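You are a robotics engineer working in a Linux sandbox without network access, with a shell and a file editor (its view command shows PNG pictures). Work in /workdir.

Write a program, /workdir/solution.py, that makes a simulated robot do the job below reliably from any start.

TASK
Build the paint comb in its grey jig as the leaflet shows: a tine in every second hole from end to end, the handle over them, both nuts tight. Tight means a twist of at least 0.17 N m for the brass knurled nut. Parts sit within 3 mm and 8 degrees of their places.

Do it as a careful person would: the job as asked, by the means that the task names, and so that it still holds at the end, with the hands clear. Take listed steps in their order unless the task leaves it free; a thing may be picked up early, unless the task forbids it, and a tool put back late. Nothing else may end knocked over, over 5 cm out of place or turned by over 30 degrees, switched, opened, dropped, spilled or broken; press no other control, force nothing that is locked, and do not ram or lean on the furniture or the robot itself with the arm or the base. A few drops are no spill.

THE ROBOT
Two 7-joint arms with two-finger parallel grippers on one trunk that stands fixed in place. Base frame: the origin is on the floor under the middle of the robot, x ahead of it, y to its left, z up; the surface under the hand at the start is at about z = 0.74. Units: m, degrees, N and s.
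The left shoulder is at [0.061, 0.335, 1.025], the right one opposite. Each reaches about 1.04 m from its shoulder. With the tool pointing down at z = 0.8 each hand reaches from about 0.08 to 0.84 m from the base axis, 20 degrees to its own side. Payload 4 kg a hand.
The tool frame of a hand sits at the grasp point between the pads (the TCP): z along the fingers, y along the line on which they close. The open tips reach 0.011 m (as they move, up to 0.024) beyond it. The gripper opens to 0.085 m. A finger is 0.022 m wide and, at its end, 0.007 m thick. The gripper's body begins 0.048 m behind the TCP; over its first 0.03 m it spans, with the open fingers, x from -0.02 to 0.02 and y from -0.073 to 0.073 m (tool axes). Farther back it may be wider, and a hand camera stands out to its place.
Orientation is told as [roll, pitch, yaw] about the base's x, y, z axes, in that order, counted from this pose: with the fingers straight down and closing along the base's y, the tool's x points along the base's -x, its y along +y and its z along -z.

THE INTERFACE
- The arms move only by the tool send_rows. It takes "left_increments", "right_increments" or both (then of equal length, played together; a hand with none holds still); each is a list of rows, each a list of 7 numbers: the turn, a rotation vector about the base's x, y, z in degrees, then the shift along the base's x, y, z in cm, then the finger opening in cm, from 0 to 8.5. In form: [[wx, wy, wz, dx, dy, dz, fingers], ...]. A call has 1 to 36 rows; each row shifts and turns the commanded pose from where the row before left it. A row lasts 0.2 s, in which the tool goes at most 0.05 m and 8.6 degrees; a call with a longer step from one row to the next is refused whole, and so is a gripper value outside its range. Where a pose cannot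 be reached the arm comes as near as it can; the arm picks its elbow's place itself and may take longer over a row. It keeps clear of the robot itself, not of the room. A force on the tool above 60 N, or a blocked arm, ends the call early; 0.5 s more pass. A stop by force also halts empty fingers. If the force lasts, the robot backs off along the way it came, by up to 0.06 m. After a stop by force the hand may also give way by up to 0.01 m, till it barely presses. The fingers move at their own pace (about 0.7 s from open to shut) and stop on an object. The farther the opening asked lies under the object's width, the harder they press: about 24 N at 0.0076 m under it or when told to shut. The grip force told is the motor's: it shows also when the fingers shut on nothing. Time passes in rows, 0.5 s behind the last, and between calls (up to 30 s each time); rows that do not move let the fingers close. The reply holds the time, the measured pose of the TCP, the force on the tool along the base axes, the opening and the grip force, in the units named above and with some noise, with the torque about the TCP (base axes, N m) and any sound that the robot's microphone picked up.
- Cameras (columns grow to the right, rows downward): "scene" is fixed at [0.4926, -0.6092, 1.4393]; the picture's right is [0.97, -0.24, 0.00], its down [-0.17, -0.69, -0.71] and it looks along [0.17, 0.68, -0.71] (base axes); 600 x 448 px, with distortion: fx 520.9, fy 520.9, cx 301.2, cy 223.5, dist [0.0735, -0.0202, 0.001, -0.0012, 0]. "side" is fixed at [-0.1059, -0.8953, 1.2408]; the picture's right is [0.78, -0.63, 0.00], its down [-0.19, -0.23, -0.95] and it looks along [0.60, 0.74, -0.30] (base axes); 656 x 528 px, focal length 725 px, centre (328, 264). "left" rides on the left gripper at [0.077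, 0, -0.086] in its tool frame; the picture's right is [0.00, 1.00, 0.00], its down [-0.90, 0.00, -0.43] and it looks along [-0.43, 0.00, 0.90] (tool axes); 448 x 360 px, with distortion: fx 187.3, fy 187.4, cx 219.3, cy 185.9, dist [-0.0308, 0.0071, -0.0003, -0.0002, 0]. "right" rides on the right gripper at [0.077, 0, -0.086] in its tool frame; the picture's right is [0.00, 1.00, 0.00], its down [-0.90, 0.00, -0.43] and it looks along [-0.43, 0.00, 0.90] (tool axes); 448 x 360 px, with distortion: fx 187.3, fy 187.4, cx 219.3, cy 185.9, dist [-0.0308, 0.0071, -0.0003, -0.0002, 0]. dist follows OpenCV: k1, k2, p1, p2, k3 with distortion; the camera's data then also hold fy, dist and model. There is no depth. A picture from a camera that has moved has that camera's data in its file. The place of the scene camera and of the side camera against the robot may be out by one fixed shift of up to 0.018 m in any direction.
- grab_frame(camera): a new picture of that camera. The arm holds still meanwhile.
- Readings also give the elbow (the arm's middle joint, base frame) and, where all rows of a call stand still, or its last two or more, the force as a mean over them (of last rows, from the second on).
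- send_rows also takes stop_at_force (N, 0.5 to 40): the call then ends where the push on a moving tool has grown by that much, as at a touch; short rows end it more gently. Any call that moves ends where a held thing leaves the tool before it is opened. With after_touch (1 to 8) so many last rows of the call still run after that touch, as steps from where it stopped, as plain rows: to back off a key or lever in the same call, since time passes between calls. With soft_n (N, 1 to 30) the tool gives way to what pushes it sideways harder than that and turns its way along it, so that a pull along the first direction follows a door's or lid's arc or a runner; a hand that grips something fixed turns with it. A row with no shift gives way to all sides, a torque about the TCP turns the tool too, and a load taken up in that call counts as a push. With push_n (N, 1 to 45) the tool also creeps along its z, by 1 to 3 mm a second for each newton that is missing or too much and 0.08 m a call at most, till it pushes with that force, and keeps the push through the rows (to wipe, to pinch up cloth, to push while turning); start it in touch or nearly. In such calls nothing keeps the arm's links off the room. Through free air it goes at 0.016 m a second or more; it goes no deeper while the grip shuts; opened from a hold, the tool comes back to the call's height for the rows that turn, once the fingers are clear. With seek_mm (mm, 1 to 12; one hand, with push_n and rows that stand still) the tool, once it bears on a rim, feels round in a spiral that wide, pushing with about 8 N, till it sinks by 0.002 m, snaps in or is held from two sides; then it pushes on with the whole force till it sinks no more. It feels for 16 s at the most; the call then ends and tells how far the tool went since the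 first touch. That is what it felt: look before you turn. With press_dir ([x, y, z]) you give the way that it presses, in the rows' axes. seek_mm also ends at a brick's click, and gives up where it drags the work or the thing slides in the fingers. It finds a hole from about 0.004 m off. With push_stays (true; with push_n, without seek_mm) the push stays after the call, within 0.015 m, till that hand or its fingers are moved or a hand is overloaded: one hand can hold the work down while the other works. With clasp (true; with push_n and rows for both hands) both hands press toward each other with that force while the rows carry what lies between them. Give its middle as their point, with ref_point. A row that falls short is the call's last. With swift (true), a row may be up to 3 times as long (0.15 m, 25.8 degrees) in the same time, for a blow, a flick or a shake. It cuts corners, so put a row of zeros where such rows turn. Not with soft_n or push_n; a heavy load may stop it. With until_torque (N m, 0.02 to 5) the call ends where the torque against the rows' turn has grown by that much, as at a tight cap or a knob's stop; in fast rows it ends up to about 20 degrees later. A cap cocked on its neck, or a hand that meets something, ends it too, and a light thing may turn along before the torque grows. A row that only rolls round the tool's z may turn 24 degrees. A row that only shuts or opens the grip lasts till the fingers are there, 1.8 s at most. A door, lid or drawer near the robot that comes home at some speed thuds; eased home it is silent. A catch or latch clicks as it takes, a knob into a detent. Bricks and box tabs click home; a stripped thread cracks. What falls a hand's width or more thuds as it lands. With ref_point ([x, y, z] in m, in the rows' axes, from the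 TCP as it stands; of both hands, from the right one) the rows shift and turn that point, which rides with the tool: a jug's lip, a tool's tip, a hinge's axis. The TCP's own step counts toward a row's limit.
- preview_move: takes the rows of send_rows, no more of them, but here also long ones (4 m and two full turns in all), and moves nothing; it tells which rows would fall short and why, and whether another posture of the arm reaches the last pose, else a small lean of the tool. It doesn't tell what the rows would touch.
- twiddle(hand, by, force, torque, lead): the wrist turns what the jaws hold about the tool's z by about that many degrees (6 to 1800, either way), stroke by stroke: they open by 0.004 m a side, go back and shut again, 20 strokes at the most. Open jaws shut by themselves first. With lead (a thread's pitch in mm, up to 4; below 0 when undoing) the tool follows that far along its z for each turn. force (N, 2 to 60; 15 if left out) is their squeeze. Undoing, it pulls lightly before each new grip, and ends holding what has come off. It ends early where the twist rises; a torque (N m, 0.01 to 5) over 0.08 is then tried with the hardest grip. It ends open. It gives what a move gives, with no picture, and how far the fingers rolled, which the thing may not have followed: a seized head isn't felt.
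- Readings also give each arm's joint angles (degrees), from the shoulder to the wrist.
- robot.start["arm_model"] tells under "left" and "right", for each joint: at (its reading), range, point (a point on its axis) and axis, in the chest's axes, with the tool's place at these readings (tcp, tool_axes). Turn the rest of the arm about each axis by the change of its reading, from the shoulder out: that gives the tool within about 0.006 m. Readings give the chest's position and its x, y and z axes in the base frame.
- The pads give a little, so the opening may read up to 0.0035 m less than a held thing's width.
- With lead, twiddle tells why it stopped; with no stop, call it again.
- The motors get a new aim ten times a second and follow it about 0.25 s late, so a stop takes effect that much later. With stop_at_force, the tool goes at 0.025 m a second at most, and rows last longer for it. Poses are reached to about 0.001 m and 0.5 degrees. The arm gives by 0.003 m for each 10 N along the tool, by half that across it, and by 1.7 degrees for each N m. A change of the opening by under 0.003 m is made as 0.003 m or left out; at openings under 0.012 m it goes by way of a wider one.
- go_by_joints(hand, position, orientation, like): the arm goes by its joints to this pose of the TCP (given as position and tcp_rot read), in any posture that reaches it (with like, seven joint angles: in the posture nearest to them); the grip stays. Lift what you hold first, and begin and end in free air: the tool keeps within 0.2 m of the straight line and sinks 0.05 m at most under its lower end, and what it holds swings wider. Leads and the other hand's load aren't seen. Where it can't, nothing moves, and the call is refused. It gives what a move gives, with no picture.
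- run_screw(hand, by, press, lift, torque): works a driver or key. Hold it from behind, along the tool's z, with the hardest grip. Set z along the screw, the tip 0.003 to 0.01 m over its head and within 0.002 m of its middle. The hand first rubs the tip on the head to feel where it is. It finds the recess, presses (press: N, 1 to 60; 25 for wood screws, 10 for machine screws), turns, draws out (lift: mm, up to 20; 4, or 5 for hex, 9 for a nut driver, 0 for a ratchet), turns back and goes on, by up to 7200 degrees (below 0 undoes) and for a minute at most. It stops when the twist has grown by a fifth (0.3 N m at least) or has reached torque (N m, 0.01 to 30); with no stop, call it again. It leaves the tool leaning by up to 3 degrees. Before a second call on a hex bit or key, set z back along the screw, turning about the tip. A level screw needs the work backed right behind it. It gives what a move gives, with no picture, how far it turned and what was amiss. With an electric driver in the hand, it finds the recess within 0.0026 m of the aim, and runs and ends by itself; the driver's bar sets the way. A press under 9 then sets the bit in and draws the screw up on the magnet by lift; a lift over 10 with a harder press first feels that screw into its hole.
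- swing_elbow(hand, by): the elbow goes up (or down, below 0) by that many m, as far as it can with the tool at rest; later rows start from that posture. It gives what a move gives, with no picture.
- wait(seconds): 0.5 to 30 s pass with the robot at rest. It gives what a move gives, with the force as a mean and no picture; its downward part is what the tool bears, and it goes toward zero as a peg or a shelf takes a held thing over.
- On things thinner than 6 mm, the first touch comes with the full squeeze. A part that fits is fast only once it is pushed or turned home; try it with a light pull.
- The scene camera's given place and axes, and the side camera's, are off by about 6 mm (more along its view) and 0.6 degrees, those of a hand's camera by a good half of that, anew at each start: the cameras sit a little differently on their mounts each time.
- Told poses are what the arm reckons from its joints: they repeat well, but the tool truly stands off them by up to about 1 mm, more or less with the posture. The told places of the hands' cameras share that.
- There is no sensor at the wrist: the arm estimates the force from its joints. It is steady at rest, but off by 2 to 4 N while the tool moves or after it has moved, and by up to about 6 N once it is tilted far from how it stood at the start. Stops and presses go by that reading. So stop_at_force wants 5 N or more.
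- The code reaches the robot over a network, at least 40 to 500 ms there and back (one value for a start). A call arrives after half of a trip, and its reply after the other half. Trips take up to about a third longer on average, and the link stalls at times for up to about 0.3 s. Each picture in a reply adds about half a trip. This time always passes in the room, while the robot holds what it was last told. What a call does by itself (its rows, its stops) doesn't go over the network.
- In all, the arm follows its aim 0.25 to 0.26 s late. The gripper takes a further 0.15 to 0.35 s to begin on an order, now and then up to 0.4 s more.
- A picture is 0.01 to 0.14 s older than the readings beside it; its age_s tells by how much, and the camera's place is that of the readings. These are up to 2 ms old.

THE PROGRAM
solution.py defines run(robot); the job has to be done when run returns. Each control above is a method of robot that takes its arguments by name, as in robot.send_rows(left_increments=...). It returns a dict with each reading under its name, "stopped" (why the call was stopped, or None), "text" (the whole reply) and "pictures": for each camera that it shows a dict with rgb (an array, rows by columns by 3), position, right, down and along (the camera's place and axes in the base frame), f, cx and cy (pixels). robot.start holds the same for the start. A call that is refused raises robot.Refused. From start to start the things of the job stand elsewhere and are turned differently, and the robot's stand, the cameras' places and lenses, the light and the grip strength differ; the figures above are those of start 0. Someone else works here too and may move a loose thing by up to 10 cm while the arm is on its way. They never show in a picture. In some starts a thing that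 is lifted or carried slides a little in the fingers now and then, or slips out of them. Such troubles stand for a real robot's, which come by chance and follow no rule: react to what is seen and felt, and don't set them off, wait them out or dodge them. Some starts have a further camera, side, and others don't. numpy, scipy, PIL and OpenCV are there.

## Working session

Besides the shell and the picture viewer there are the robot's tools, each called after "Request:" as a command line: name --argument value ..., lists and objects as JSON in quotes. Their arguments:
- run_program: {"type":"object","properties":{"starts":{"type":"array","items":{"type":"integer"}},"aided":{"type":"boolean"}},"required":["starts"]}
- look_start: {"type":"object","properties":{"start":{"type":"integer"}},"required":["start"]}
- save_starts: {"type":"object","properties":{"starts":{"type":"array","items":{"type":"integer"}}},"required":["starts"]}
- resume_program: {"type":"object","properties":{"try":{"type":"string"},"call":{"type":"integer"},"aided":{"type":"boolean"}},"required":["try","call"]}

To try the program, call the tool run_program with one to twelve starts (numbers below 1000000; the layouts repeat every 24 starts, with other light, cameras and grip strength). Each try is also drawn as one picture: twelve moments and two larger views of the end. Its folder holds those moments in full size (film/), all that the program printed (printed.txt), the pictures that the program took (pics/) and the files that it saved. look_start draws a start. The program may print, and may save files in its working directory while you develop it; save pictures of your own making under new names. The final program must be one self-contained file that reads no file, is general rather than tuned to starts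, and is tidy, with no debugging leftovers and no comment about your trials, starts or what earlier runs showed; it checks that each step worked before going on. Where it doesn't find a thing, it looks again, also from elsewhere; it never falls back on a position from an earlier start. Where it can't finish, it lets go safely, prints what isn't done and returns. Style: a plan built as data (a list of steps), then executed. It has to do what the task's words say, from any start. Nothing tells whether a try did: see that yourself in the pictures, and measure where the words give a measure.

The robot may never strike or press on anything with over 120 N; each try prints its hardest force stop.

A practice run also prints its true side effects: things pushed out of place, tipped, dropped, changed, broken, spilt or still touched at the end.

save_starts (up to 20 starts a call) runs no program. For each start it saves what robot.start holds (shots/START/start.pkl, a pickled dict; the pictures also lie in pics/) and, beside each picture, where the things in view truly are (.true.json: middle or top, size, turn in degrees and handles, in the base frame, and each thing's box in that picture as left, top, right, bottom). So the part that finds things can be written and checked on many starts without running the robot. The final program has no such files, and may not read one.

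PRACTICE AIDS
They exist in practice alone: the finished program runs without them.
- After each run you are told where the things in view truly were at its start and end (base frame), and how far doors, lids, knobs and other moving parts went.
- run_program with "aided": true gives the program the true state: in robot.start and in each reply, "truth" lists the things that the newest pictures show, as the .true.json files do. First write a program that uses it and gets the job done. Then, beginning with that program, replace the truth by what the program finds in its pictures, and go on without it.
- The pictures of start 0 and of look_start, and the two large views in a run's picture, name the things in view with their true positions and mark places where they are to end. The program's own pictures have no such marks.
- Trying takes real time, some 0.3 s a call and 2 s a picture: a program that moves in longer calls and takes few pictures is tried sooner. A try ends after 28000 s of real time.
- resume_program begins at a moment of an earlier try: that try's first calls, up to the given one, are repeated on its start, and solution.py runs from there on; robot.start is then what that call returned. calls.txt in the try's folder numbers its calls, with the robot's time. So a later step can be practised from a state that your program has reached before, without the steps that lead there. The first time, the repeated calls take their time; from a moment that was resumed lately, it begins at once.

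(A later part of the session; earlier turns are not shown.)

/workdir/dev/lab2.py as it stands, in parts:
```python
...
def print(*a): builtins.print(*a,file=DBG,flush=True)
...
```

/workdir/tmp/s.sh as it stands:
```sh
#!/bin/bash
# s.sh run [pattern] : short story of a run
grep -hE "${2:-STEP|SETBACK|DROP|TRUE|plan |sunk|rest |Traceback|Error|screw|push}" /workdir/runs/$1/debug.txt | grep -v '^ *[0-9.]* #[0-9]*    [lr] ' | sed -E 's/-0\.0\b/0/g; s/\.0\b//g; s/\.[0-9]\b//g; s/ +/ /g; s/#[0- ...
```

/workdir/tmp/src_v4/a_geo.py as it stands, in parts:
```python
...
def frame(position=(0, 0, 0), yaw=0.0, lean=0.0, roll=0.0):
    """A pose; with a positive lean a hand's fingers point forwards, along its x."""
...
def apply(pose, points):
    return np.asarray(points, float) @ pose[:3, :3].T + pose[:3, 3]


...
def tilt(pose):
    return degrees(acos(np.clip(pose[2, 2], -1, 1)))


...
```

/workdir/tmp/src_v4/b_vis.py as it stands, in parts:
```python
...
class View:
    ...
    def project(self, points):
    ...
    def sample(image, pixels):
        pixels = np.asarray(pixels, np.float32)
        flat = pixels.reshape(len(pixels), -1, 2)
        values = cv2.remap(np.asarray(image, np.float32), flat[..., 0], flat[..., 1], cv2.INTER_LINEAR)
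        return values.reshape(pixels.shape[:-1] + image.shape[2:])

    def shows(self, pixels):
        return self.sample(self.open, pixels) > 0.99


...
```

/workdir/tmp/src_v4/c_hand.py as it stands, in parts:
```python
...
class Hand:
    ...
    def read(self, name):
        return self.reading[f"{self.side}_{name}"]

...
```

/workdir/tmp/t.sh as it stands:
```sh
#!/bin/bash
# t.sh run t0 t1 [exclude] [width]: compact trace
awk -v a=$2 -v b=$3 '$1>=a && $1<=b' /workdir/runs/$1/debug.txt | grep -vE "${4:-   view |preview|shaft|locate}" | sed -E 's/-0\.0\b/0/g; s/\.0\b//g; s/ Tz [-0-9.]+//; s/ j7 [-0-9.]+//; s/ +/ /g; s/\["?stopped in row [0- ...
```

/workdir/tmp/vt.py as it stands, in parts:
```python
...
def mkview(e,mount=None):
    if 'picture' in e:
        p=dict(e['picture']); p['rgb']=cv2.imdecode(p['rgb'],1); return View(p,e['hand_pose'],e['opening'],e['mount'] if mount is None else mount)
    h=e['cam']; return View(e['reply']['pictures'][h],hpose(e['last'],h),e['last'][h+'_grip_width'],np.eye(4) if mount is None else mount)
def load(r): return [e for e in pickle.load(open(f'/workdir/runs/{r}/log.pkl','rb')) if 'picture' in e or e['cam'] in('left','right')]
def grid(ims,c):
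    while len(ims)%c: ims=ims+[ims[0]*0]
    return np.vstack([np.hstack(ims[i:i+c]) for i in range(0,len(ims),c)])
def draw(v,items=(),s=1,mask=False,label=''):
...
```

```bash
cd /workdir; bash tmp/s.sh 065_start1692 | head -20; bash tmp/t.sh 065_start1692 160 400 | head -110
```

```text
 0 STEP 0 look over the tines and nuts
 16 STEP 1 look over the bar and handle
 37 STEP 2 find the jig
 51 STEP 3 lay the bar in the jig
 51 plan bar (577 333 749|-152 0 0) 4 (left, (577 333 777|-152 0 0))
 75 sunk bar 0
 91 STEP 4 put a tine into hole 1
 91 plan tine (627 -155 799|0 0 0) 15 (left, (624 -152 827|135 -10 0))
 112 sunk tine -0
 116 STEP 5 put a tine into hole 3
 116 plan tine (677 -155 799|0 0 0) 16 (right, (673 -156 827|-165 -10 0))
 143 sunk tine -0
 147 STEP 6 put a tine into hole 5
 147 plan tine (577 -155 799|0 0 0) 6 (right, (575 -156 826|-165 -5 0))
 163 !! the tine slipped 
 182 plan tine (599 10 755|-84 84 0) relay 188 (left, (590 22 776|140 -50 0))
 198 rest (400 109 752|-90 84 0) (407 122 773|155 -14 28)
 204 !! the tine was laid down for a better grip 
 233 plan tine (726 -154 799|0 0 0) 10 (right, (725 -155 826|-165 -5 0))
 250 !! the tine slipped 
 161.4 #102 r 5 (575.6 -156.4 882.3|-165.2 -5.1 0) e[-0.4 -0.4 0.3 -0.2 -0.1 0] F [-0 0 -2] w 0.0124 24 
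 163 #103 r 12 (599.6 -36.5 928.8|-158 -4.9 0.6) e[-26.4 -135.5 31.8 -8.5 0.1 0.6] F [-0 -1 -4] w 0.0032 0.1 [stopped in row 6 (right hand): the held 
 163 #103 SETBACK put a tine into hole 5 the tine slipped out of the fingers 
 167.4 #104 r 19 (579.6 -108.3 889.7|73.9 0 -0.1) e[-0.4 -0.3 -0.3 -0.1 0 -0.1] F [-1 0 -1] w 0.0853 0.1 
 170.6 #106 r 13 (673.2 -57.6 889.2|164.1 0.1 0.2) e[0.2 -0.6 -0.8 0.1 0.1 0.2] F [-1 0 -1] w 0.0853 0.1 
 173.9 #108 r 13 (621.8 36.2 889.1|-106 0 0.1) e[0.8 0.2 -0.9 0 0 0.1] F [-0 0 -2] w 0.0853 0 
 177.2 #110 r 13 (529.9 -15.7 889.7|-16.2 0.2 -0.1) e[0.9 0.3 -0.3 -0.2 0.2 -0.1] F [-2 -1 -0] w 0.0853 0 
 177.2 #111 stock tine [(527.6 -156.4 799|0 0 0), (726.8 -154.8 799|0 0 0), (599.8 10 755.3|-84.5 84.5 0)] 
 182.8 #114 r 16 (409.6 -480.2 1019.8|-82.7 0.1 -0.1) e[-0.4 -0.2 -0.2 -0.2 0.1 -0.1] F [-2 1 -2] w 0.0853 0 
 182.8 #120 plan tine (599.8 10 755.3|-84.5 84.5 0) relay 188.7 (left, (590.6 22.6 776.4|140.5 -50 0), (0, 0, 0.0055))
 188.2 #121 l 17 (534.9 67.5 837.5|140.5 -49.8 -0.2) e[-0.1 -0.5 0.5 0 0.2 -0.2] F [-0 -1 1] w 0.0208 0.1 WOUND [40.6, 42, 26.7, 133.1, -146, 50.4, 15
 188.2 #122 sighted tine (600.1 10.3 755.3|-168.6 47.1 81.9) 0.97 off (0 -0.5 0|0 0 0)
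 189.7 #123 l 4 (570.3 39.5 799.6|140.6 -49.8 -0.2) e[0.3 -0.5 0.6 0.1 0.2 -0.2] F [-2 -1 0] w 0.0208 0 WOUND [41.6, 49.7, 25.6, 124.8, -148.7, 49.6, 
 192 #124 l 9 (590.6 22.5 776.2|140.6 -49.8 -0.2) e[-0.4 -0.5 0.2 0.1 0.2 -0.2] F [-0 -1 0] w 0.0208 0.1 WOUND [42.2, 54, 25, 119.6, -150.1, 48.5, 151
 192 #125 sighted tine (600 10.8 755.3|-168.6 47.1 81.9) 0.97 off (0.3 -0.3 0.3|0 0 0)
 193.3 #126 l 1 (591.8 24.1 776.6|140.7 -49.8 -0.4) e[0.8 1.1 0.6 0.2 0.2 -0.4] F [0 -0 0] w 0.0157 29 WOUND [42.2, 54, 25.1, 119.7, -150.4, 48.5, 151
 194.6 #127 l 3 (590.7 22.4 811.3|140.4 -49.9 -0.1) e[-0.3 -0.6 0.3 -0.1 0.1 -0.1] F [-1 -3 0] w 0.0157 28.9 WOUND [41.4, 48.3, 24.3, 120.1, -146.6, 4
 198.5 #128 l 13 (407.1 123.2 798.4|154.8 -14 28.3) e[-0.9 0.2 0.4 -0.2 0 -0.2] F [0 0 0] w 0.0157 28.5 
 198.5 #128 rest (400 109.7 752|-90 84.5 0) (407.9 122.9 773.3|155.2 -14.1 28.3)
 200.8 #129 l 9 (407.4 122.9 772|154.8 -14 28.4) e[-0.6 -0.1 0 -0.2 0 -0.1] F [-0 -0 3] w 0.0157 28.9 6 
 201.6 #130 l 1 (407.8 123 773.4|154.8 -14 28.3) e[-0.2 0 0.4 -0.2 0 -0.2] F [-0 -0 2] w 0.0157 28.6 
 202.8 #131 l 1 (407.8 123 773.4|154.8 -14 28.3) e[-0.2 0 0.4 -0.2 0 -0.2] F [-0 -0 2] w 0.0243 0.1 
 204.1 #132 l 4 (407.6 149.3 816.5|154.9 -14.1 28.3) e[-0.4 0.3 0.5 -0.1 -0.1 -0.2] F [0, -1.1, -1] w 0.0243 0.1 
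 204.1 #132 SETBACK put a tine into hole 5 the tine was laid down for a better grip 
 205.5 #133 l 4 (408.7 180.2 867|154.9 -14 28.3) e[-0.3 0.2 0 -0.1 0 -0.2] F [0, -0.2, -1.3] w 0.0243 0.2 
 211 #134 l 24 (383.2 190 889.9|-77.8 0.1 -0.1) e[-0.8 1 -0.1 0.2 0.1 -0.1] F [0 -0 0] w 0.0853 0 
 214.3 #136 l 13 (472 131.1 890.2|-168 0.2 0) e[-1 0.1 0.2 0 0.2 0] F [0 -0 -0] w 0.0853 0.2 
 217.6 #138 l 13 (414 42.2 890.2|102.2 0 -0.2) e[-1 0.2 0.2 0.2 0 -0.2] F [1 0 1] w 0.0853 0.2 
 220.8 #140 l 13 (325.3 100.6 890.5|12 0.2 -0.1) e[-0.7 0.6 0.5 0 0.2 -0.1] F [0 -1 0] w 0.0853 0 
 220.8 #141 stock tine [(330.6 36 746.3|7 84.5 0), (527.6 -156.4 799|0 0 0), (726.8 -154.8 799|0 0 0)] vague
 223.3 #142 l 5 (255 40.3 890.4|-2.9 0.3 0) e[-1 0.3 0.4 0.1 0.3 0] F [-0 1 -1] w 0.0853 0 
 226.6 #144 l 13 (326.2 -38.7 890.2|86.9 0.1 0.1) e[-0.8 0.3 0.2 -0.1 0.1 0.1] F [0 -2 -0] w 0.0853 0 
 229.9 #146 l 13 (404.2 32.9 890.2|176.9 0.1 0.1) e[-0.8 0.9 0.2 -0.1 0.1 0.1] F [0 -1 -0] w 0.0853 0 
 233.2 #148 l 13 (332.6 111.9 890.9|-92.8 0.2 0.2) e[-1.4 0.9 0.9 0.2 0.2 0.2] F [1 -1 0] w 0.0853 0 
 233.2 #149 stock tine [(330.6 35.6 746.3|6 84.5 0), (527.6 -156.4 799|0 0 0), (726.8 -154.8 799|0 0 0)] 
 233.2 #149 plan tine (726.8 -154.8 799|0 0 0) 10.9 (right, (725 -155.3 826.4|-165 -5 0), (0, 0, 0.0055))
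 237.4 #150 l 13 (408.6 481.2 1019.9|-37.3 0.2 -0.3) e[-1.4 1.2 -0.1 0.2 0.2 -0.3] F [0 -0 -0] w 0.0853 0 
 241.2 #151 r 16 (720.3 -156.3 870.5|-165.1 -4.9 0) e[-0.7 -0.3 -0.5 -0.1 0.1 0] F [-2 0 -2] w 0.0267 0 
 241.2 #152 sighted tine (727.6 -155.4 799|-165 0 0) 1 off (-0.5 0.8 0|0 0 0)
 242.5 #153 r 3 (722.3 -157.1 860.7|-165.1 -4.9 0) e[-0.7 -0.1 -0.3 -0.1 0.1 0] F [0 0 -3] w 0.0267 0 
 244.8 #154 r 9 (725.1 -155.9 825.6|-165.1 -4.9 0) e[-0.9 0.1 -0.4 -0.1 0.1 0] F [-0.4, 1.1, -1] w 0.0267 0.1 6 
 244.8 #155 sighted tine (727.7 -155.4 799|-165 0 0) 1 off (-0.1 0 0|0 0 0)
 246.1 #156 r 1 (725.1 -155.9 825.5|-165.1 -4.9 0) e[-0.9 0.1 -0.5 -0.1 0.1 0] F [-0 1 -0] w 0.0124 22.6 
 247.7 #157 r 5 (725.4 -156 881.6|-165.1 -5 0) e[-0.6 0 -0.4 -0.1 0 0] F [-1 1 -2] w 0.0124 22.3 
 250 #158 r 12 (633.9 72 928.2|-151 -4.9 0.3) e[9.9 -26 31.2 -1.5 0.1 0.3] F [-2 0 -1] w 0.0035 0.1 [heard: thud, stopped in row 9 (right hand): the h
 250 #158 SETBACK put a tine into hole 5 the tine slipped out of the fingers 
 254.3 #159 r 19 (624.4 -1.7 890.3|80.6 0 -0.2) e[0.4 -0.7 0.3 0.1 0 -0.2] F [-1 1 -1] w 0.0848 0.1 
 257.6 #161 r 13 (656.3 25.6 889.9|170.4 0.2 -0.2) e[0.3 -1.4 -0.1 -0.1 0.2 -0.2] F [-0 0 -2] w 0.0848 0 
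 260.9 #163 r 13 (599.9 106.2 890.4|-99.6 0.2 -0.1) e[-0.1 -0.8 0.4 -0.1 0.2 -0.1] F [-2 0 -2] w 0.0848 0.1 
 264.2 #165 r 13 (561.5 85.1 890.5|-9.8 0 -0.5) e[-0.5 -0.9 0.5 -0.3 0 -0.5] F [-1 1 -2] w 0.0848 0 
 264.2 #166 stock tine [(527.6 -156.4 799|0 0 0), (638.8 65.3 755.3|-65.5 84.5 0), (330.6 35.6 746.3|6 84.5 0)] 
 264.2 #166 plan tine (638.8 65.3 755.3|-65.5 84.5 0) relay inf None
 264.2 #166 SETBACK put a tine into hole 5 no hand can get at the tine 
 268.2 #167 r 3 (565.7 79 890.3|-9.8 0.1 0.2) e[0.7 0 0.3 0.7 0.1 0.2] F [-2 -0 -2] w 0.0848 0.2 
 271.4 #169 r 13 (604.2 100.9 890|-100.2 0 0.1) e[0.2 -0.1 0 0.3 0 0.1] F [-2 -0 -1] w 0.0848 0 
 274.7 #171 r 13 (660.4 21.1 889.8|169.9 -0.1 0.4) e[0.4 0.1 -0.2 0.4 -0.1 0.4] F [-1 -0 -1] w 0.0848 0 
 277.9 #173 r 13 (624.8 -7.6 890.5|80.1 0.1 0) e[-0.2 0.4 0.5 0.6 0.1 0] F [-1 0 -0] w 0.0848 0.1 
 277.9 #174 stock tine [(527.6 -156.4 799|0 0 0), (639.2 65 755.3|-65.5 84.5 0), (330.6 35.6 746.3|6 84.5 0)] 
 277.9 #174 plan tine (639.2 65 755.3|-65.5 84.5 0) relay inf None
 277.9 #174 SETBACK put a tine into hole 5 no hand can get at the tine 
 281.9 #175 r 3 (625.3 -8.5 890.2|79.6 0.1 0) e[-0.7 0.5 0.2 0.1 0.1 0] F [-1 1 -1] w 0.0848 0.1 
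 285.1 #177 r 13 (659.9 20 890.4|169.6 0.2 0.2) e[-0.1 0 0.4 0.1 0.2 0.2] F [-1 1 -1] w 0.0848 0.1 
 288.4 #179 r 13 (605.1 100.4 889.7|-100.6 0 0.4) e[0.1 0.4 -0.3 -0.1 0 0.4] F [-1 -0 -2] w 0.0848 0.1 
 291.7 #181 r 13 (565.5 77.9 890.9|-10.5 0.3 0.2) e[0.5 -0.1 0.9 0 0.3 0.2] F [-1 1 -2] w 0.0848 0 
 291.7 #182 stock tine [(527.6 -156.4 799|0 0 0), (638.4 65.6 755.3|-66 84.5 0), (330.6 35.6 746.3|6 84.5 0)] 
 291.7 #182 plan tine (638.4 65.6 755.3|-66 84.5 0) relay inf None
 291.7 #182 SETBACK put a tine into hole 5 no hand can get at the tine 
 295.3 #183 r 3 (565.5 79.2 889|-10.1 -0.5 0.2) e[0.5 0.2 -1 -0.1 -0.5 0.2] F [-1 0 -2] w 0.0848 0.1 
 298.6 #185 r 13 (603.5 101.3 889|-100.1 -0.5 0.1) e[-0.5 0.3 -1 -0.1 -0.5 0.1] F [-0 -0 -1] w 0.0848 0 
 301.9 #187 r 13 (660.3 20.5 889.1|169.9 -0.5 0.2) e[0.3 -0.5 -0.9 -0.1 -0.5 0.2] F [-1 -0 -2] w 0.0848 0 
 305.2 #189 r 13 (624.4 -7.5 889.8|80 -0.4 0.2) e[-0.6 0.5 -0.2 0 -0.4 0.2] F [-0 0 -1] w 0.0848 0.1 
 305.2 #190 stock tine [(527.6 -156.4 799|0 0 0), (638.4 65.2 755.3|-66 84.5 0), (330.6 35.6 746.3|6 84.5 0)] 
 305.2 #190 plan tine (638.4 65.2 755.3|-66 84.5 0) relay inf None
 305.2 #190 SETBACK put a tine into hole 5 no hand can get at the tine 
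 308.7 #191 r 3 (625.6 -9.6 889.6|79.5 0 0.6) e[0.6 -0.6 -0.4 0 0 0.6] F [-1 0 -3] w 0.0848 0 
 311.9 #193 r 13 (661.1 19.9 889|169.6 0.1 0.4) e[1.1 -1.1 -1 0.1 0.1 0.4] F [-0 0 -1] w 0.0848 0.1 
 315.2 #195 r 13 (605 100.5 888.9|-100.6 0.2 0.2) e[1 -0.5 -1.1 -0.1 0.2 0.2] F [-2 -0 -2] w 0.0848 0 
 318.4 #197 r 13 (566.2 77.8 889.2|-10.7 0.3 0.2) e[1.2 -1.2 -0.8 -0.2 0.3 0.2] F [-1 0 -1] w 0.0848 0 
 318.4 #198 stock tine [(527.6 -156.4 799|0 0 0), (638.3 66.1 755.3|-65 84.5 0), (330.6 35.6 746.3|6 84.5 0)] 
 318.4 #198 plan tine (638.3 66.1 755.3|-65 84.5 0) relay inf None
 318.4 #198 SETBACK put a tine into hole 5 no hand can get at the tine 
 322.1 #199 r 3 (565 79.5 890.2|-10.2 -0.4 0.3) e[0 0.5 0.2 -0.2 -0.4 0.3] F [-2 -1 -1] w 0.0848 0.1 
 325.4 #201 r 13 (603.6 101.1 890.5|-99.8 -0.5 0.1) e[-0.4 0.1 0.5 0.2 -0.5 0.1] F [-1 0 -2] w 0.0848 0.1 
 328.6 #203 r 13 (658.5 20.4 890.6|169.9 -0.5 0.2) e[-0.5 -0.6 0.6 -0.1 -0.5 0.2] F [-0 0 -1] w 0.0848 0 
 331.9 #205 r 13 (624.6 -8.2 889.9|80 -0.4 0.2) e[-0.4 -0.2 -0.1 0 -0.4 0.2] F [-1 0 -2] w 0.0848 0.1 
 331.9 #206 stock tine [(527.6 -156.4 799|0 0 0), (638.5 65.1 755.3|-66.5 84.5 0), (330.6 35.6 746.3|6 84.5 0)] 
 331.9 #206 plan tine (638.5 65.1 755.3|-66.5 84.5 0) relay inf None
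 331.9 #206 SETBACK put a tine into hole 5 no hand can get at the tine 
 335.6 #207 r 3 (624.8 -8.6 890.2|79.5 0 0.5) e[-0.2 0.4 0.2 0 0 0.5] F [-2 -0 -2] w 0.0848 0.1 
 338.9 #209 r 13 (659.6 20.7 890.6|169.4 0 0.4) e[-0.4 -0.3 0.6 -0.1 0 0.4] F [-0 -0 -0] w 0.0848 0 
 342.2 #211 r 13 (603.9 101.5 890.5|-100.7 0 0.4) e[-0.1 0.5 0.5 -0.2 0 0.4] F [-0 1 -1] w 0.0848 0 
 345.4 #213 r 13 (565.3 77.7 890.4|-10.7 0 0.3) e[0.3 -0.3 0.4 -0.2 0 0.3] F [-0 0 -1] w 0.0848 0 
 345.4 #214 stock tine [(527.6 -156.4 799|0 0 0), (638.5 65.5 755.3|-66 84.5 0), (330.6 35.6 746.3|6 84.5 0)] 
 345.4 #214 plan tine (638.5 65.5 755.3|-66 84.5 0) relay inf None
 345.4 #214 SETBACK put a tine into hole 5 no hand can get at the tine 
 349.2 #215 r 3 (565.4 79.3 890.2|-10.7 0 -0.4) e[0.4 0.3 0.2 -0.2 0 -0.4] F [-1 0 -1] w 0.0848 0.1 
 352.6 #217 r 13 (603.7 101.2 890.2|-100.5 0.1 -0.5) e[-0.3 0.2 0.2 0 0.1 -0.5] F [-0 0 -1] w 0.0848 0.1 
 355.9 #219 r 13 (659.7 20.8 890.6|169.3 0.3 -0.2) e[-0.3 -0.2 0.6 -0.2 0.3 -0.2] F [-2 0 -1] w 0.0848 0.1 
 359.1 #221 r 13 (624.7 -7.5 890.5|79.6 0.3 -0.2) e[-0.3 0.5 0.5 0.1 0.3 -0.2] F [-2 0 -3] w 0.0848 0 
 359.1 #222 stock tine [(527.6 -156.4 799|0 0 0), (638.4 65.4 755.3|-65 84.5 0), (330.6 35.6 746.3|6 84.5 0)] 
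 359.1 #222 plan tine (638.4 65.4 755.3|-65 84.5 0) relay inf None
 359.1 #222 SETBACK put a tine into hole 5 no hand can get at the tine 
 362.8 #223 r 3 (624.6 -8.4 889.9|79.6 -0.5 -0.1) e[-0.4 -0.4 -0.1 0.1 -0.5 -0.1] F [-1 0 -0] w 0.0848 0.2 
 366.1 #225 r 13 (660.3 20.2 890.4|169.4 -0.5 -0.1) e[0.3 -0.8 0.4 -0.1 -0.5 -0.1] F [-2 0 -1] w 0.0848 0.1 
 369.4 #227 r 13 (603.7 100.3 890.6|-100.9 -0.4 0) e[-0.3 -0.7 0.6 -0.4 -0.4 0] F [-1 -0 -2] w 0.0848 0 
 372.6 #229 r 13 (565.5 78.3 890.2|-10.4 -0.2 -0.1) e[0.5 -0.7 0.2 0.1 -0.2 -0.1] F [-0 -0 -2] w 0.0848 0 
 372.6 #230 stock tine [(527.6 -156.4 799|0 0 0), (638.2 66.3 755.3|-65.5 84.5 0), (330.6 35.6 746.3|6 84.5 0)] 
 372.6 #230 plan tine (638.2 66.3 755.3|-65.5 84.5 0) relay inf None
 372.6 #230 SETBACK put a tine into hole 5 no hand can get at the tine 
 376.4 #231 r 3 (564.3 80.1 890.1|-10 -0.2 -0.1) e[0.3 0.1 0.1 0 -0.2 -0.1] F [-3 -1 -1] w 0.0848 0.1 
```

```bash
cd /workdir && grep -E "   view" runs/065_start1692/debug.txt | awk '$1>240 && $1<270' | tr '\n' ';'; python - <<'E'
import sys
exec(open('/workdir/tmp/vt.py').read())
L=load('065_start1692')
idx=[i for i,e in enumerate(L) if 250<e['t']<266]
ims=[draw(mkview(L[i]),[it for it in L[i]['items'] if float(it[2][:4])>.3],1.6,label=f"v{i}") for i in idx]
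cv2.imwrite('tmp/a.png',grid(ims,2))
E
```

```text
 241.2 #152    view 43; 244.8 #155    view 44; 254.3 #160    view 45; 257.6 #162    view 46; 260.9 #164    view 47; 264.2 #166    view 48; 268.2 #168    view 49;
```

View /workdir/tmp/a.png

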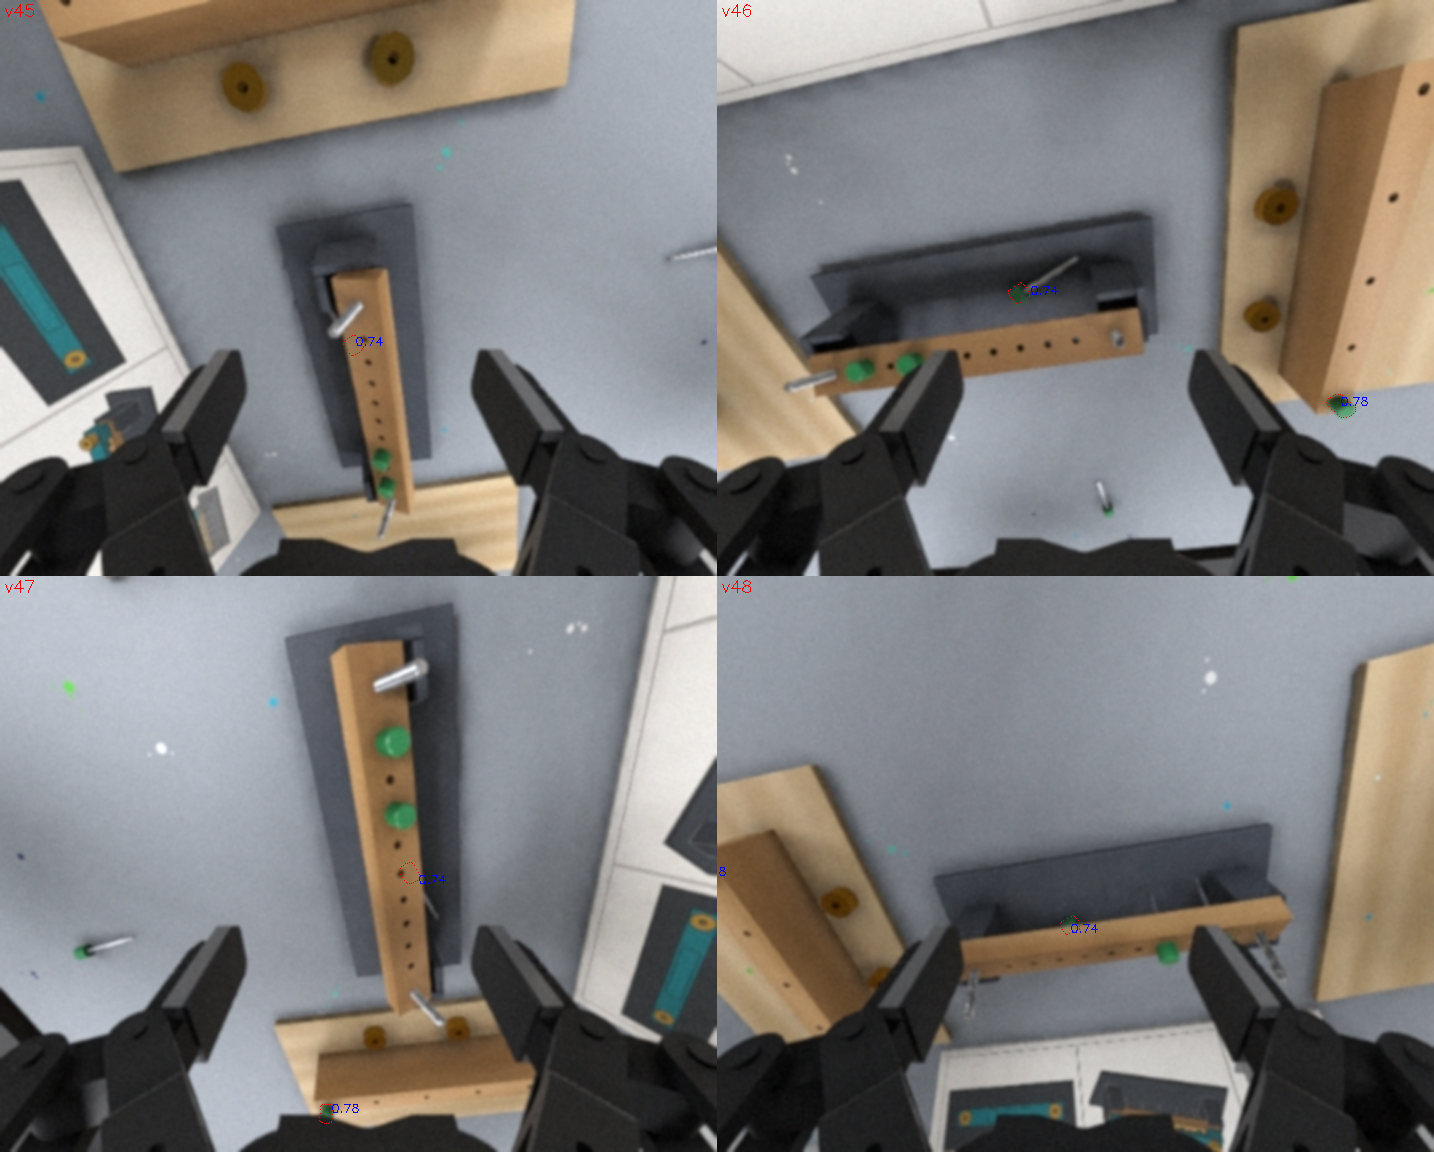

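```bash
cd /workdir && for d in runs/04[589]_* runs/05[0-7]_* runs/06[3-5]_*; do if grep -q "Not done" $d/printed.txt 2>/dev/null; then echo "$d: $(grep -v 'Not done' $d/printed.txt | tail -1 | cut -c1-100)"; fi; done; echo; python - <<'E'
import glob,re,collections
c=collections.Counter(); n=0
for d in sorted(glob.glob('runs/05[0357]_*')+glob.glob('runs/06[3-5]_*')):
    n+=1
    for l in open(d+'/printed.txt'):
        if ': ' in l and 'Not done' not in l: c[l.split(': ',1)[1].strip()[:70]]+=1
print(n)
for k,v in c.most_common(): print(v,k)
E
bash tmp/s.sh 065_start1684 | head -30
```

```text
runs/049_start18: lay the bar in the jig: no hand can get at the bar
runs/049_start21: put a tine into hole 3: the right arm fell short
runs/049_start7: set the handle over the tines: no hand can get at the handle
runs/050_start11: put a tine into hole 1: no hand can get at the tine
runs/055_start1220: set the first nut on its stud: the nut slipped out of the fingers
runs/057_start1445: tighten the second nut: the jig was not seen to stand still
runs/065_start1692: put a tine into hole 5: no hand can get at the tine

84
60 the tine slipped out of the fingers
30 the nut slipped out of the fingers
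22 no hand can get at the tine
19 the bar slipped out of the fingers
19 the handle slipped out of the fingers
17 the bar was laid down for a better grip
16 the tine was laid down for a better grip
14 the fingers did not come down round the nut
13 the nut was laid down for a better grip
11 the fingers did not shut on the nut
10 the jig was not seen to stand still
7 the tine had to be drawn into the open
6 the nut is not seen in its seat
5 the tine is not seen in its seat
5 the handle was laid down for a better grip
4 no bar was found
3 the fingers did not shut on the handle
3 the left arm was stopped: stopped in row 1 (left hand): the held thing
2 the handle is not where it was seen
1 the handle had to be drawn into the open
1 the nut did not go into its seat
1 row 2 steps farther than a row can; nothing moved
1 the nut is tight, but not down on the handle
 0 STEP 0 look over the tines and nuts
 17 STEP 1 look over the bar and handle
 41 STEP 2 find the jig
 60 STEP 3 lay the bar in the jig
 89 plan bar (736 305 754|180 -0 -90) inf None
 89 plan bar (736 305 754|180 -0 -90) relay 66 (left, (736 297 778|180 0 0))
 114 rest (437 105 751|135 0 -40) (446 114 772|134 0 50)
 122 !! the bar was laid down for a better grip 
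 279 !! no bar was found 
 423 !! no bar was found 
 550 !! no bar was found 
 695 !! no bar was found 
 755 plan bar (442 107 740|134 -0 0) 20 (left, (440 109 769|134 -5 0))
 781 sunk bar 4
 787 sunk bar 4
 793 sunk bar 4
 804 sunk bar 0
 822 STEP 4 put a tine into hole 1
 822 plan tine (721 -179 799|0 0 0) 42 (left, (717 -177 827|150 -30 0))
 845 sunk tine -0
 850 STEP 5 put a tine into hole 3
 850 plan tine (671 -175 799|0 0 0) 25 (left, (669 -174 827|150 -20 0))
 871 sunk tine 35
 878 sunk tine 0
 882 STEP 6 put a tine into hole 5
 882 plan tine (771 -183 799|0 0 0) 29 (right, (768 -184 827|-165 -20 0))
 909 sunk tine -0
 914 STEP 7 put a tine into hole 7
 914 plan tine (621 -171 799|0 0 0) 22 (left, (619 -170 827|150 -15 0))
 942 sunk tine -1
```

```bash
cd /workdir && bash tmp/t.sh 065_start1684 110 290 "preview|shaft| [lr] [0-9]+ \(" 260 | grep -v "view" | head -40; python - <<'E'
import sys
exec(open('/workdir/tmp/vt.py').read())
L=load('065_start1684')
idx=[i for i,e in enumerate(L) if 122<e['t']][:4]
print(idx)
ims=[draw(mkview(L[i]),[it for it in L[i]['items'] if float(it[2][:4])>.2],1.6,label=f"v{i}") for i in idx]
cv2.imwrite('tmp/a.png',grid(ims,2))
E
```

```text
 114.5 #55 rest (437.6 105.5 751.4|135 0 -40) (446.7 114 772.3|134.7 0.2 50)
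 122.4 #60 SETBACK lay the bar in the jig the bar was laid down for a better grip 
 139.7 #69 locate bar [((497 51.9 740.1|134.7 -0.1 0), (0.16))]
 139.7 #69 stock bar [] 
 154.4 #77 locate bar [((506 42.2 748.3|-135.9 -0.1 -127.5), (0.02))]
 154.4 #77 stock bar [] 
 168.8 #85 locate bar [((442 107.7 740.5|134.6 -0.2 0), (0.69))]
 168.8 #85 stock bar [(442 107.7 740.5|134.6 -0.2 0)] vague
 183.8 #93 locate bar [((491.6 57.5 739.7|134.8 0.1 0), (0.18))]
 183.8 #93 stock bar [] 
 199.3 #101 locate bar [((489.4 69.5 755.4|134.7 0.2 -130.2), (0.13))]
 199.3 #101 stock bar [] 
 214.1 #109 locate bar [((471.4 121.4 777.8|108.9 20.2 69.3), (0.27))]
 214.1 #109 stock bar [] 
 231.8 #118 locate bar []
 231.8 #118 stock bar [] 
 247.4 #127 locate bar []
 247.4 #127 stock bar [] 
 263.6 #136 locate bar []
 263.6 #136 stock bar [] 
 279.9 #145 locate bar []
 279.9 #145 stock bar [] 
 279.9 #145 SETBACK lay the bar in the jig no bar was found 
[23, 24, 25, 26]
```

View /workdir/tmp/a.png

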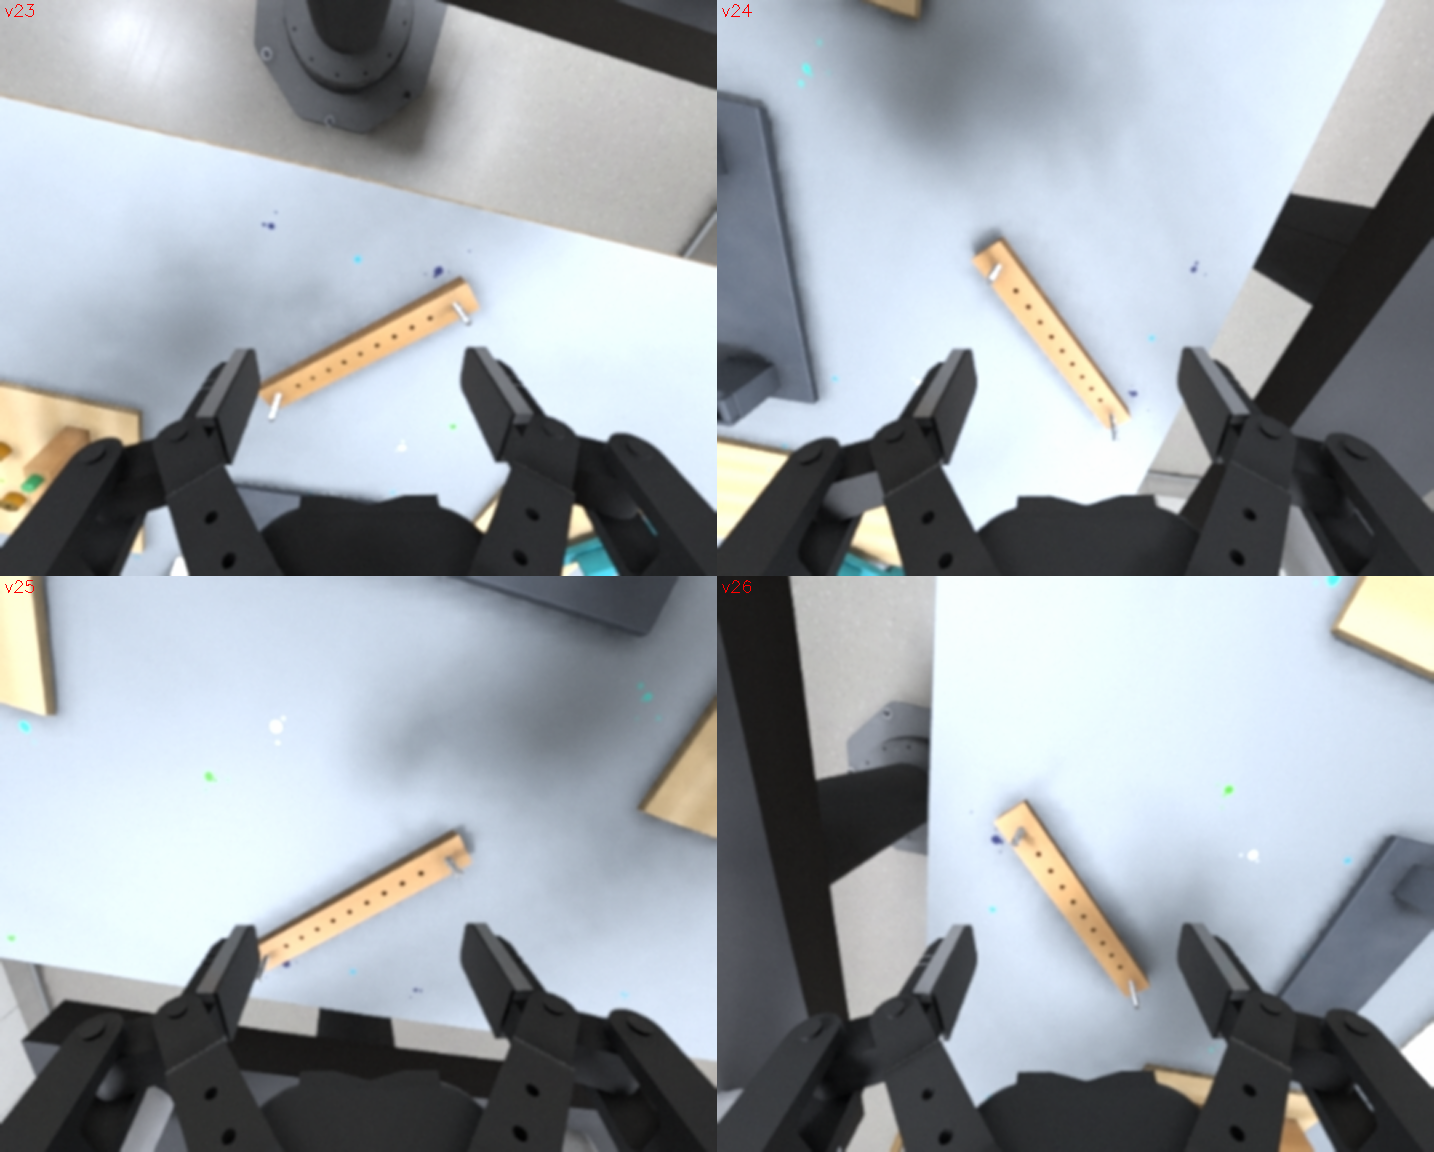

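```bash
cd /workdir && python - <<'E'
import sys
exec(open('/workdir/tmp/vt.py').read())
L=load('065_start1684')
ims=[]
P=frame((0.442,0.1077,0.740),134.6)
for i in (23,24,25,26):
    v=mkview(L[i]); im=draw(v,[],1.0,label=f"v{i}")
    t=(np.dstack([v.tints['beech']]*3)*255).astype(np.uint8)
    ims+= [im,t]
    pts=v.project(apply(P,[(x,0.008,0.016) for x in np.linspace(-0.1,0.1,5)]))
    print(i,v.sample(v.rgb,pts[None])[0].round().tolist(), v.sample(v.tints['beech'],pts[None])[0].round(2))
    shades = np.log(v.rgb + 4) @ np.float32([(1, 0, 1 / 3), (-1, -1, 1 / 3), (0, 1, 1 / 3)])
    red, blue, light = np.moveaxis(shades, 2, 0)
    table = (v.open > 0) & (abs(red) < 0.15) & (abs(blue - 0.05) < 0.14) & (light > 4.5) & (light < 5.45)
    print('  table',table.sum(),np.median(shades[table],0), v.sample(shades-np.median(shades[table],0),pts[None])[0].round(2).tolist())
cv2.imwrite('tmp/a.png',grid(ims,4))
E
```

```text
23 [[224.0, 178.0, 127.0], [252.0, 203.0, 144.0], [251.0, 202.0, 144.0], [255.0, 211.0, 154.0], [253.0, 210.0, 161.0]] [0.47 0.29 0.3  0.03 0.25]
  table 72298 [-0.02  0.03  5.3 ] [[0.23999999463558197, -0.36000001430511475, -0.12999999523162842], [0.23000000417232513, -0.3700000047683716, -0.009999999776482582], [0.23000000417232513, -0.36000001430511475, -0.009999999776482582], [0.20000000298023224, -0.33000001311302185, 0.029999999329447746], [0.20000000298023224, -0.28999999165534973, 0.03999999910593033]]
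24 [[251.0, 205.0, 152.0], [254.0, 232.0, 179.0], [255.0, 239.0, 190.0], [255.0, 248.0, 198.0], [255.0, 245.0, 198.0]] [0.8 0.  0.  0.  0. ]
  table 74359 [-0.06  0.07  5.31] [[0.25999999046325684, -0.36000001430511475, 0.0], [0.15000000596046448, -0.3199999928474426, 0.10000000149011612], [0.12999999523162842, -0.30000001192092896, 0.12999999523162842], [0.09000000357627869, -0.28999999165534973, 0.1599999964237213], [0.10000000149011612, -0.2800000011920929, 0.15000000596046448]]
25 [[215.0, 182.0, 146.0], [255.0, 214.0, 163.0], [255.0, 222.0, 170.0], [255.0, 231.0, 182.0], [227.0, 207.0, 188.0]] [0.58 0.43 0.   0.   0.14]
  table 71044 [-0.06  0.07  5.31] [[0.2199999988079071, -0.28999999165534973, -0.10000000149011612], [0.23000000417232513, -0.3400000035762787, 0.05000000074505806], [0.20000000298023224, -0.33000001311302185, 0.07000000029802322], [0.1599999964237213, -0.3100000023841858, 0.10999999940395355], [0.15000000596046448, -0.1599999964237213, 0.03999999910593033]]
26 [[194.0, 160.0, 125.0], [219.0, 176.0, 126.0], [213.0, 172.0, 125.0], [254.0, 229.0, 172.0], [255.0, 234.0, 185.0]] [0.89 0.88 0.93 0.   0.  ]
  table 50092 [-0.06  0.07  5.31] [[0.25, -0.3199999928474426, -0.23000000417232513], [0.2800000011920929, -0.38999998569488525, -0.1599999964237213], [0.27000001072883606, -0.3799999952316284, -0.17000000178813934], [0.1599999964237213, -0.3499999940395355, 0.07999999821186066], [0.14000000059604645, -0.3100000023841858, 0.10999999940395355]]
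```

View /workdir/tmp/a.png

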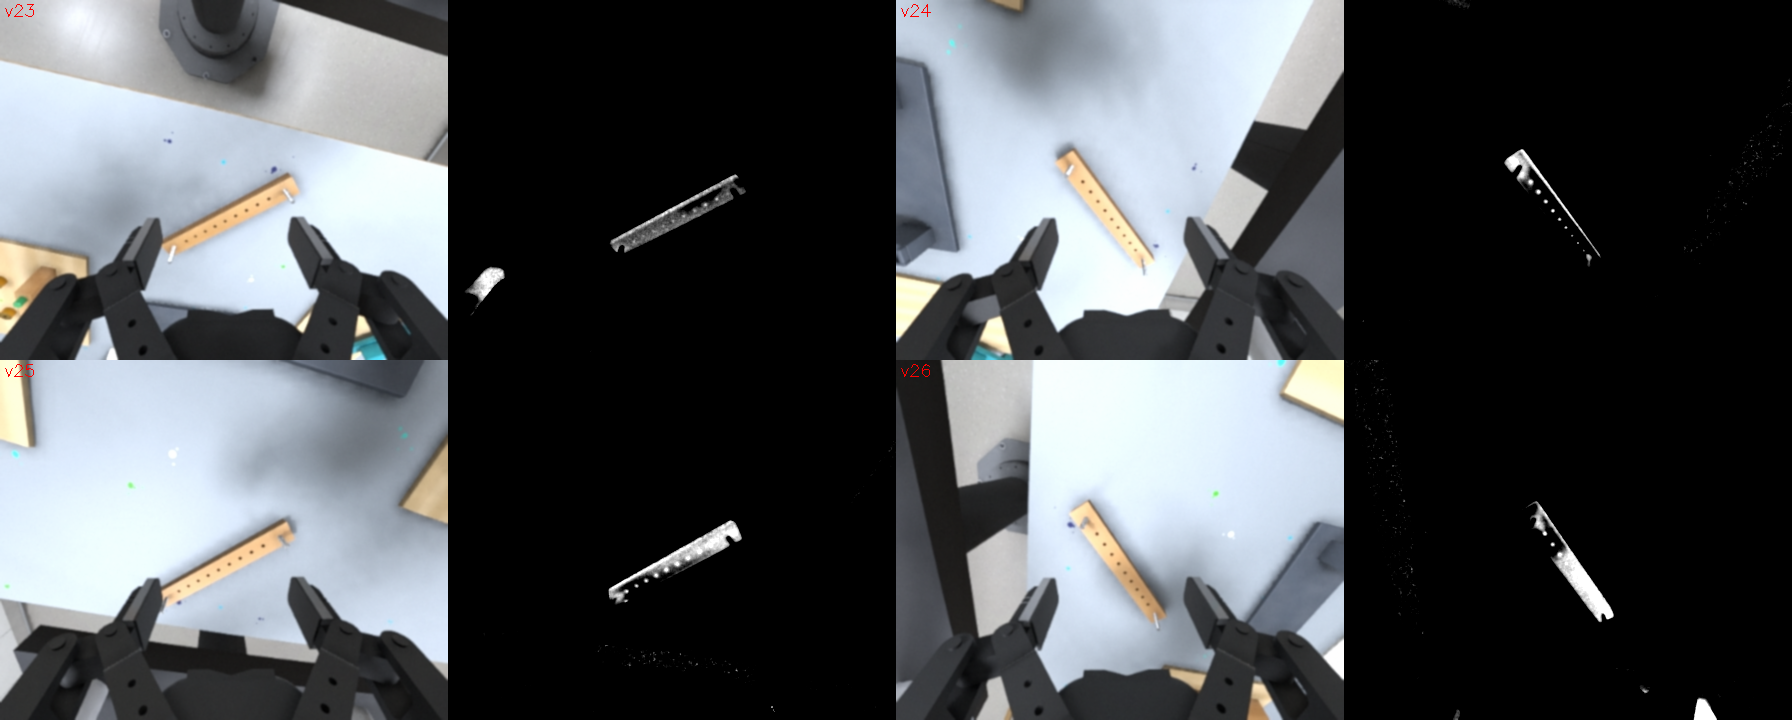

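```bash
cd /workdir && cat > tmp/glare.py <<'E'
import sys
exec(open('/workdir/tmp/vt.py').read())
from multiprocessing import Pool
def one(r):
    try: L=load(r)
    except Exception as e: return r,None
    out={}
    for e in L:
        if 'picture' not in e: continue
        its=[it for it in e['items'] if it[0]=='bar' and float(it[2][:4])>.6 and tilt(it[1])<5]
        if not its or e['step'].startswith(('set the','tighten')): continue
        v=mkview(e); P=its[0][1]
        px=v.project(apply(P,[(x,y,0.016) for x in np.linspace(-0.08,0.08,9) for y in (-0.0095,0.0095)]))[None]
        sh=v.shows(px)[0]
        if sh.sum()<8: continue
        k='jig' if P[2,3]>0.78 else 'board' if P[2,3]>0.745 else 'table'
        out.setdefault(k,[]).append((np.median(v.sample(v.rgb,px)[0][sh][:,0]),np.median(v.sample(v.tints['beech'],px)[0][sh])))
    return r,out
runs=[d.split('/')[1] for d in sorted(glob.glob('runs/04[589]_*')+glob.glob('runs/05[0357]_*')+glob.glob('runs/06[35]_*'))]
with Pool(8) as p: R=p.map(one,runs)
for k in ('board','jig','table'):
    rows=[(np.max([a for a,b in o[k]]),np.min([b for a,b in o[k]]),np.median([b for a,b in o[k]]),r) for r,o in R if o and k in o]
    print(k,len(rows),'max R pct',np.percentile([x[0] for x in rows],[50,90,97,100]).round())
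    for x in sorted(rows,key=lambda x:x[1])[:6]: print('   R %.0f tint min %.2f median %.2f %s'%x)
E
nproc; time python tmp/glare.py
```

```text
2
board 102 max R pct [202. 224. 238. 253.]
   R 197 tint min 0.68 median 0.91 063_start1451
   R 184 tint min 0.68 median 0.91 063_start1456
   R 224 tint min 0.73 median 0.85 045_start722
   R 220 tint min 0.74 median 0.89 048_start974
   R 253 tint min 0.77 median 0.94 049_start5
   R 238 tint min 0.77 median 0.86 055_start1217
jig 107 max R pct [191. 207. 220. 255.]
   R 255 tint min 0.18 median 0.90 065_start1684
   R 201 tint min 0.35 median 0.88 049_start4
   R 193 tint min 0.50 median 0.80 053_start1200
   R 180 tint min 0.57 median 0.92 057_start1222
   R 200 tint min 0.58 median 0.83 049_start7
   R 202 tint min 0.58 median 0.87 050_start7
table 45 max R pct [194. 232. 247. 255.]
   R 255 tint min 0.00 median 0.83 065_start1684
   R 215 tint min 0.74 median 0.79 063_start1450
   R 191 tint min 0.76 median 0.80 048_start970
   R 220 tint min 0.78 median 0.90 057_start1444
   R 226 tint min 0.78 median 0.79 063_start1474
   R 239 tint min 0.79 median 0.88 065_start1692
real	0m20.624s
user	0m34.890s
sys	0m2.699s
```

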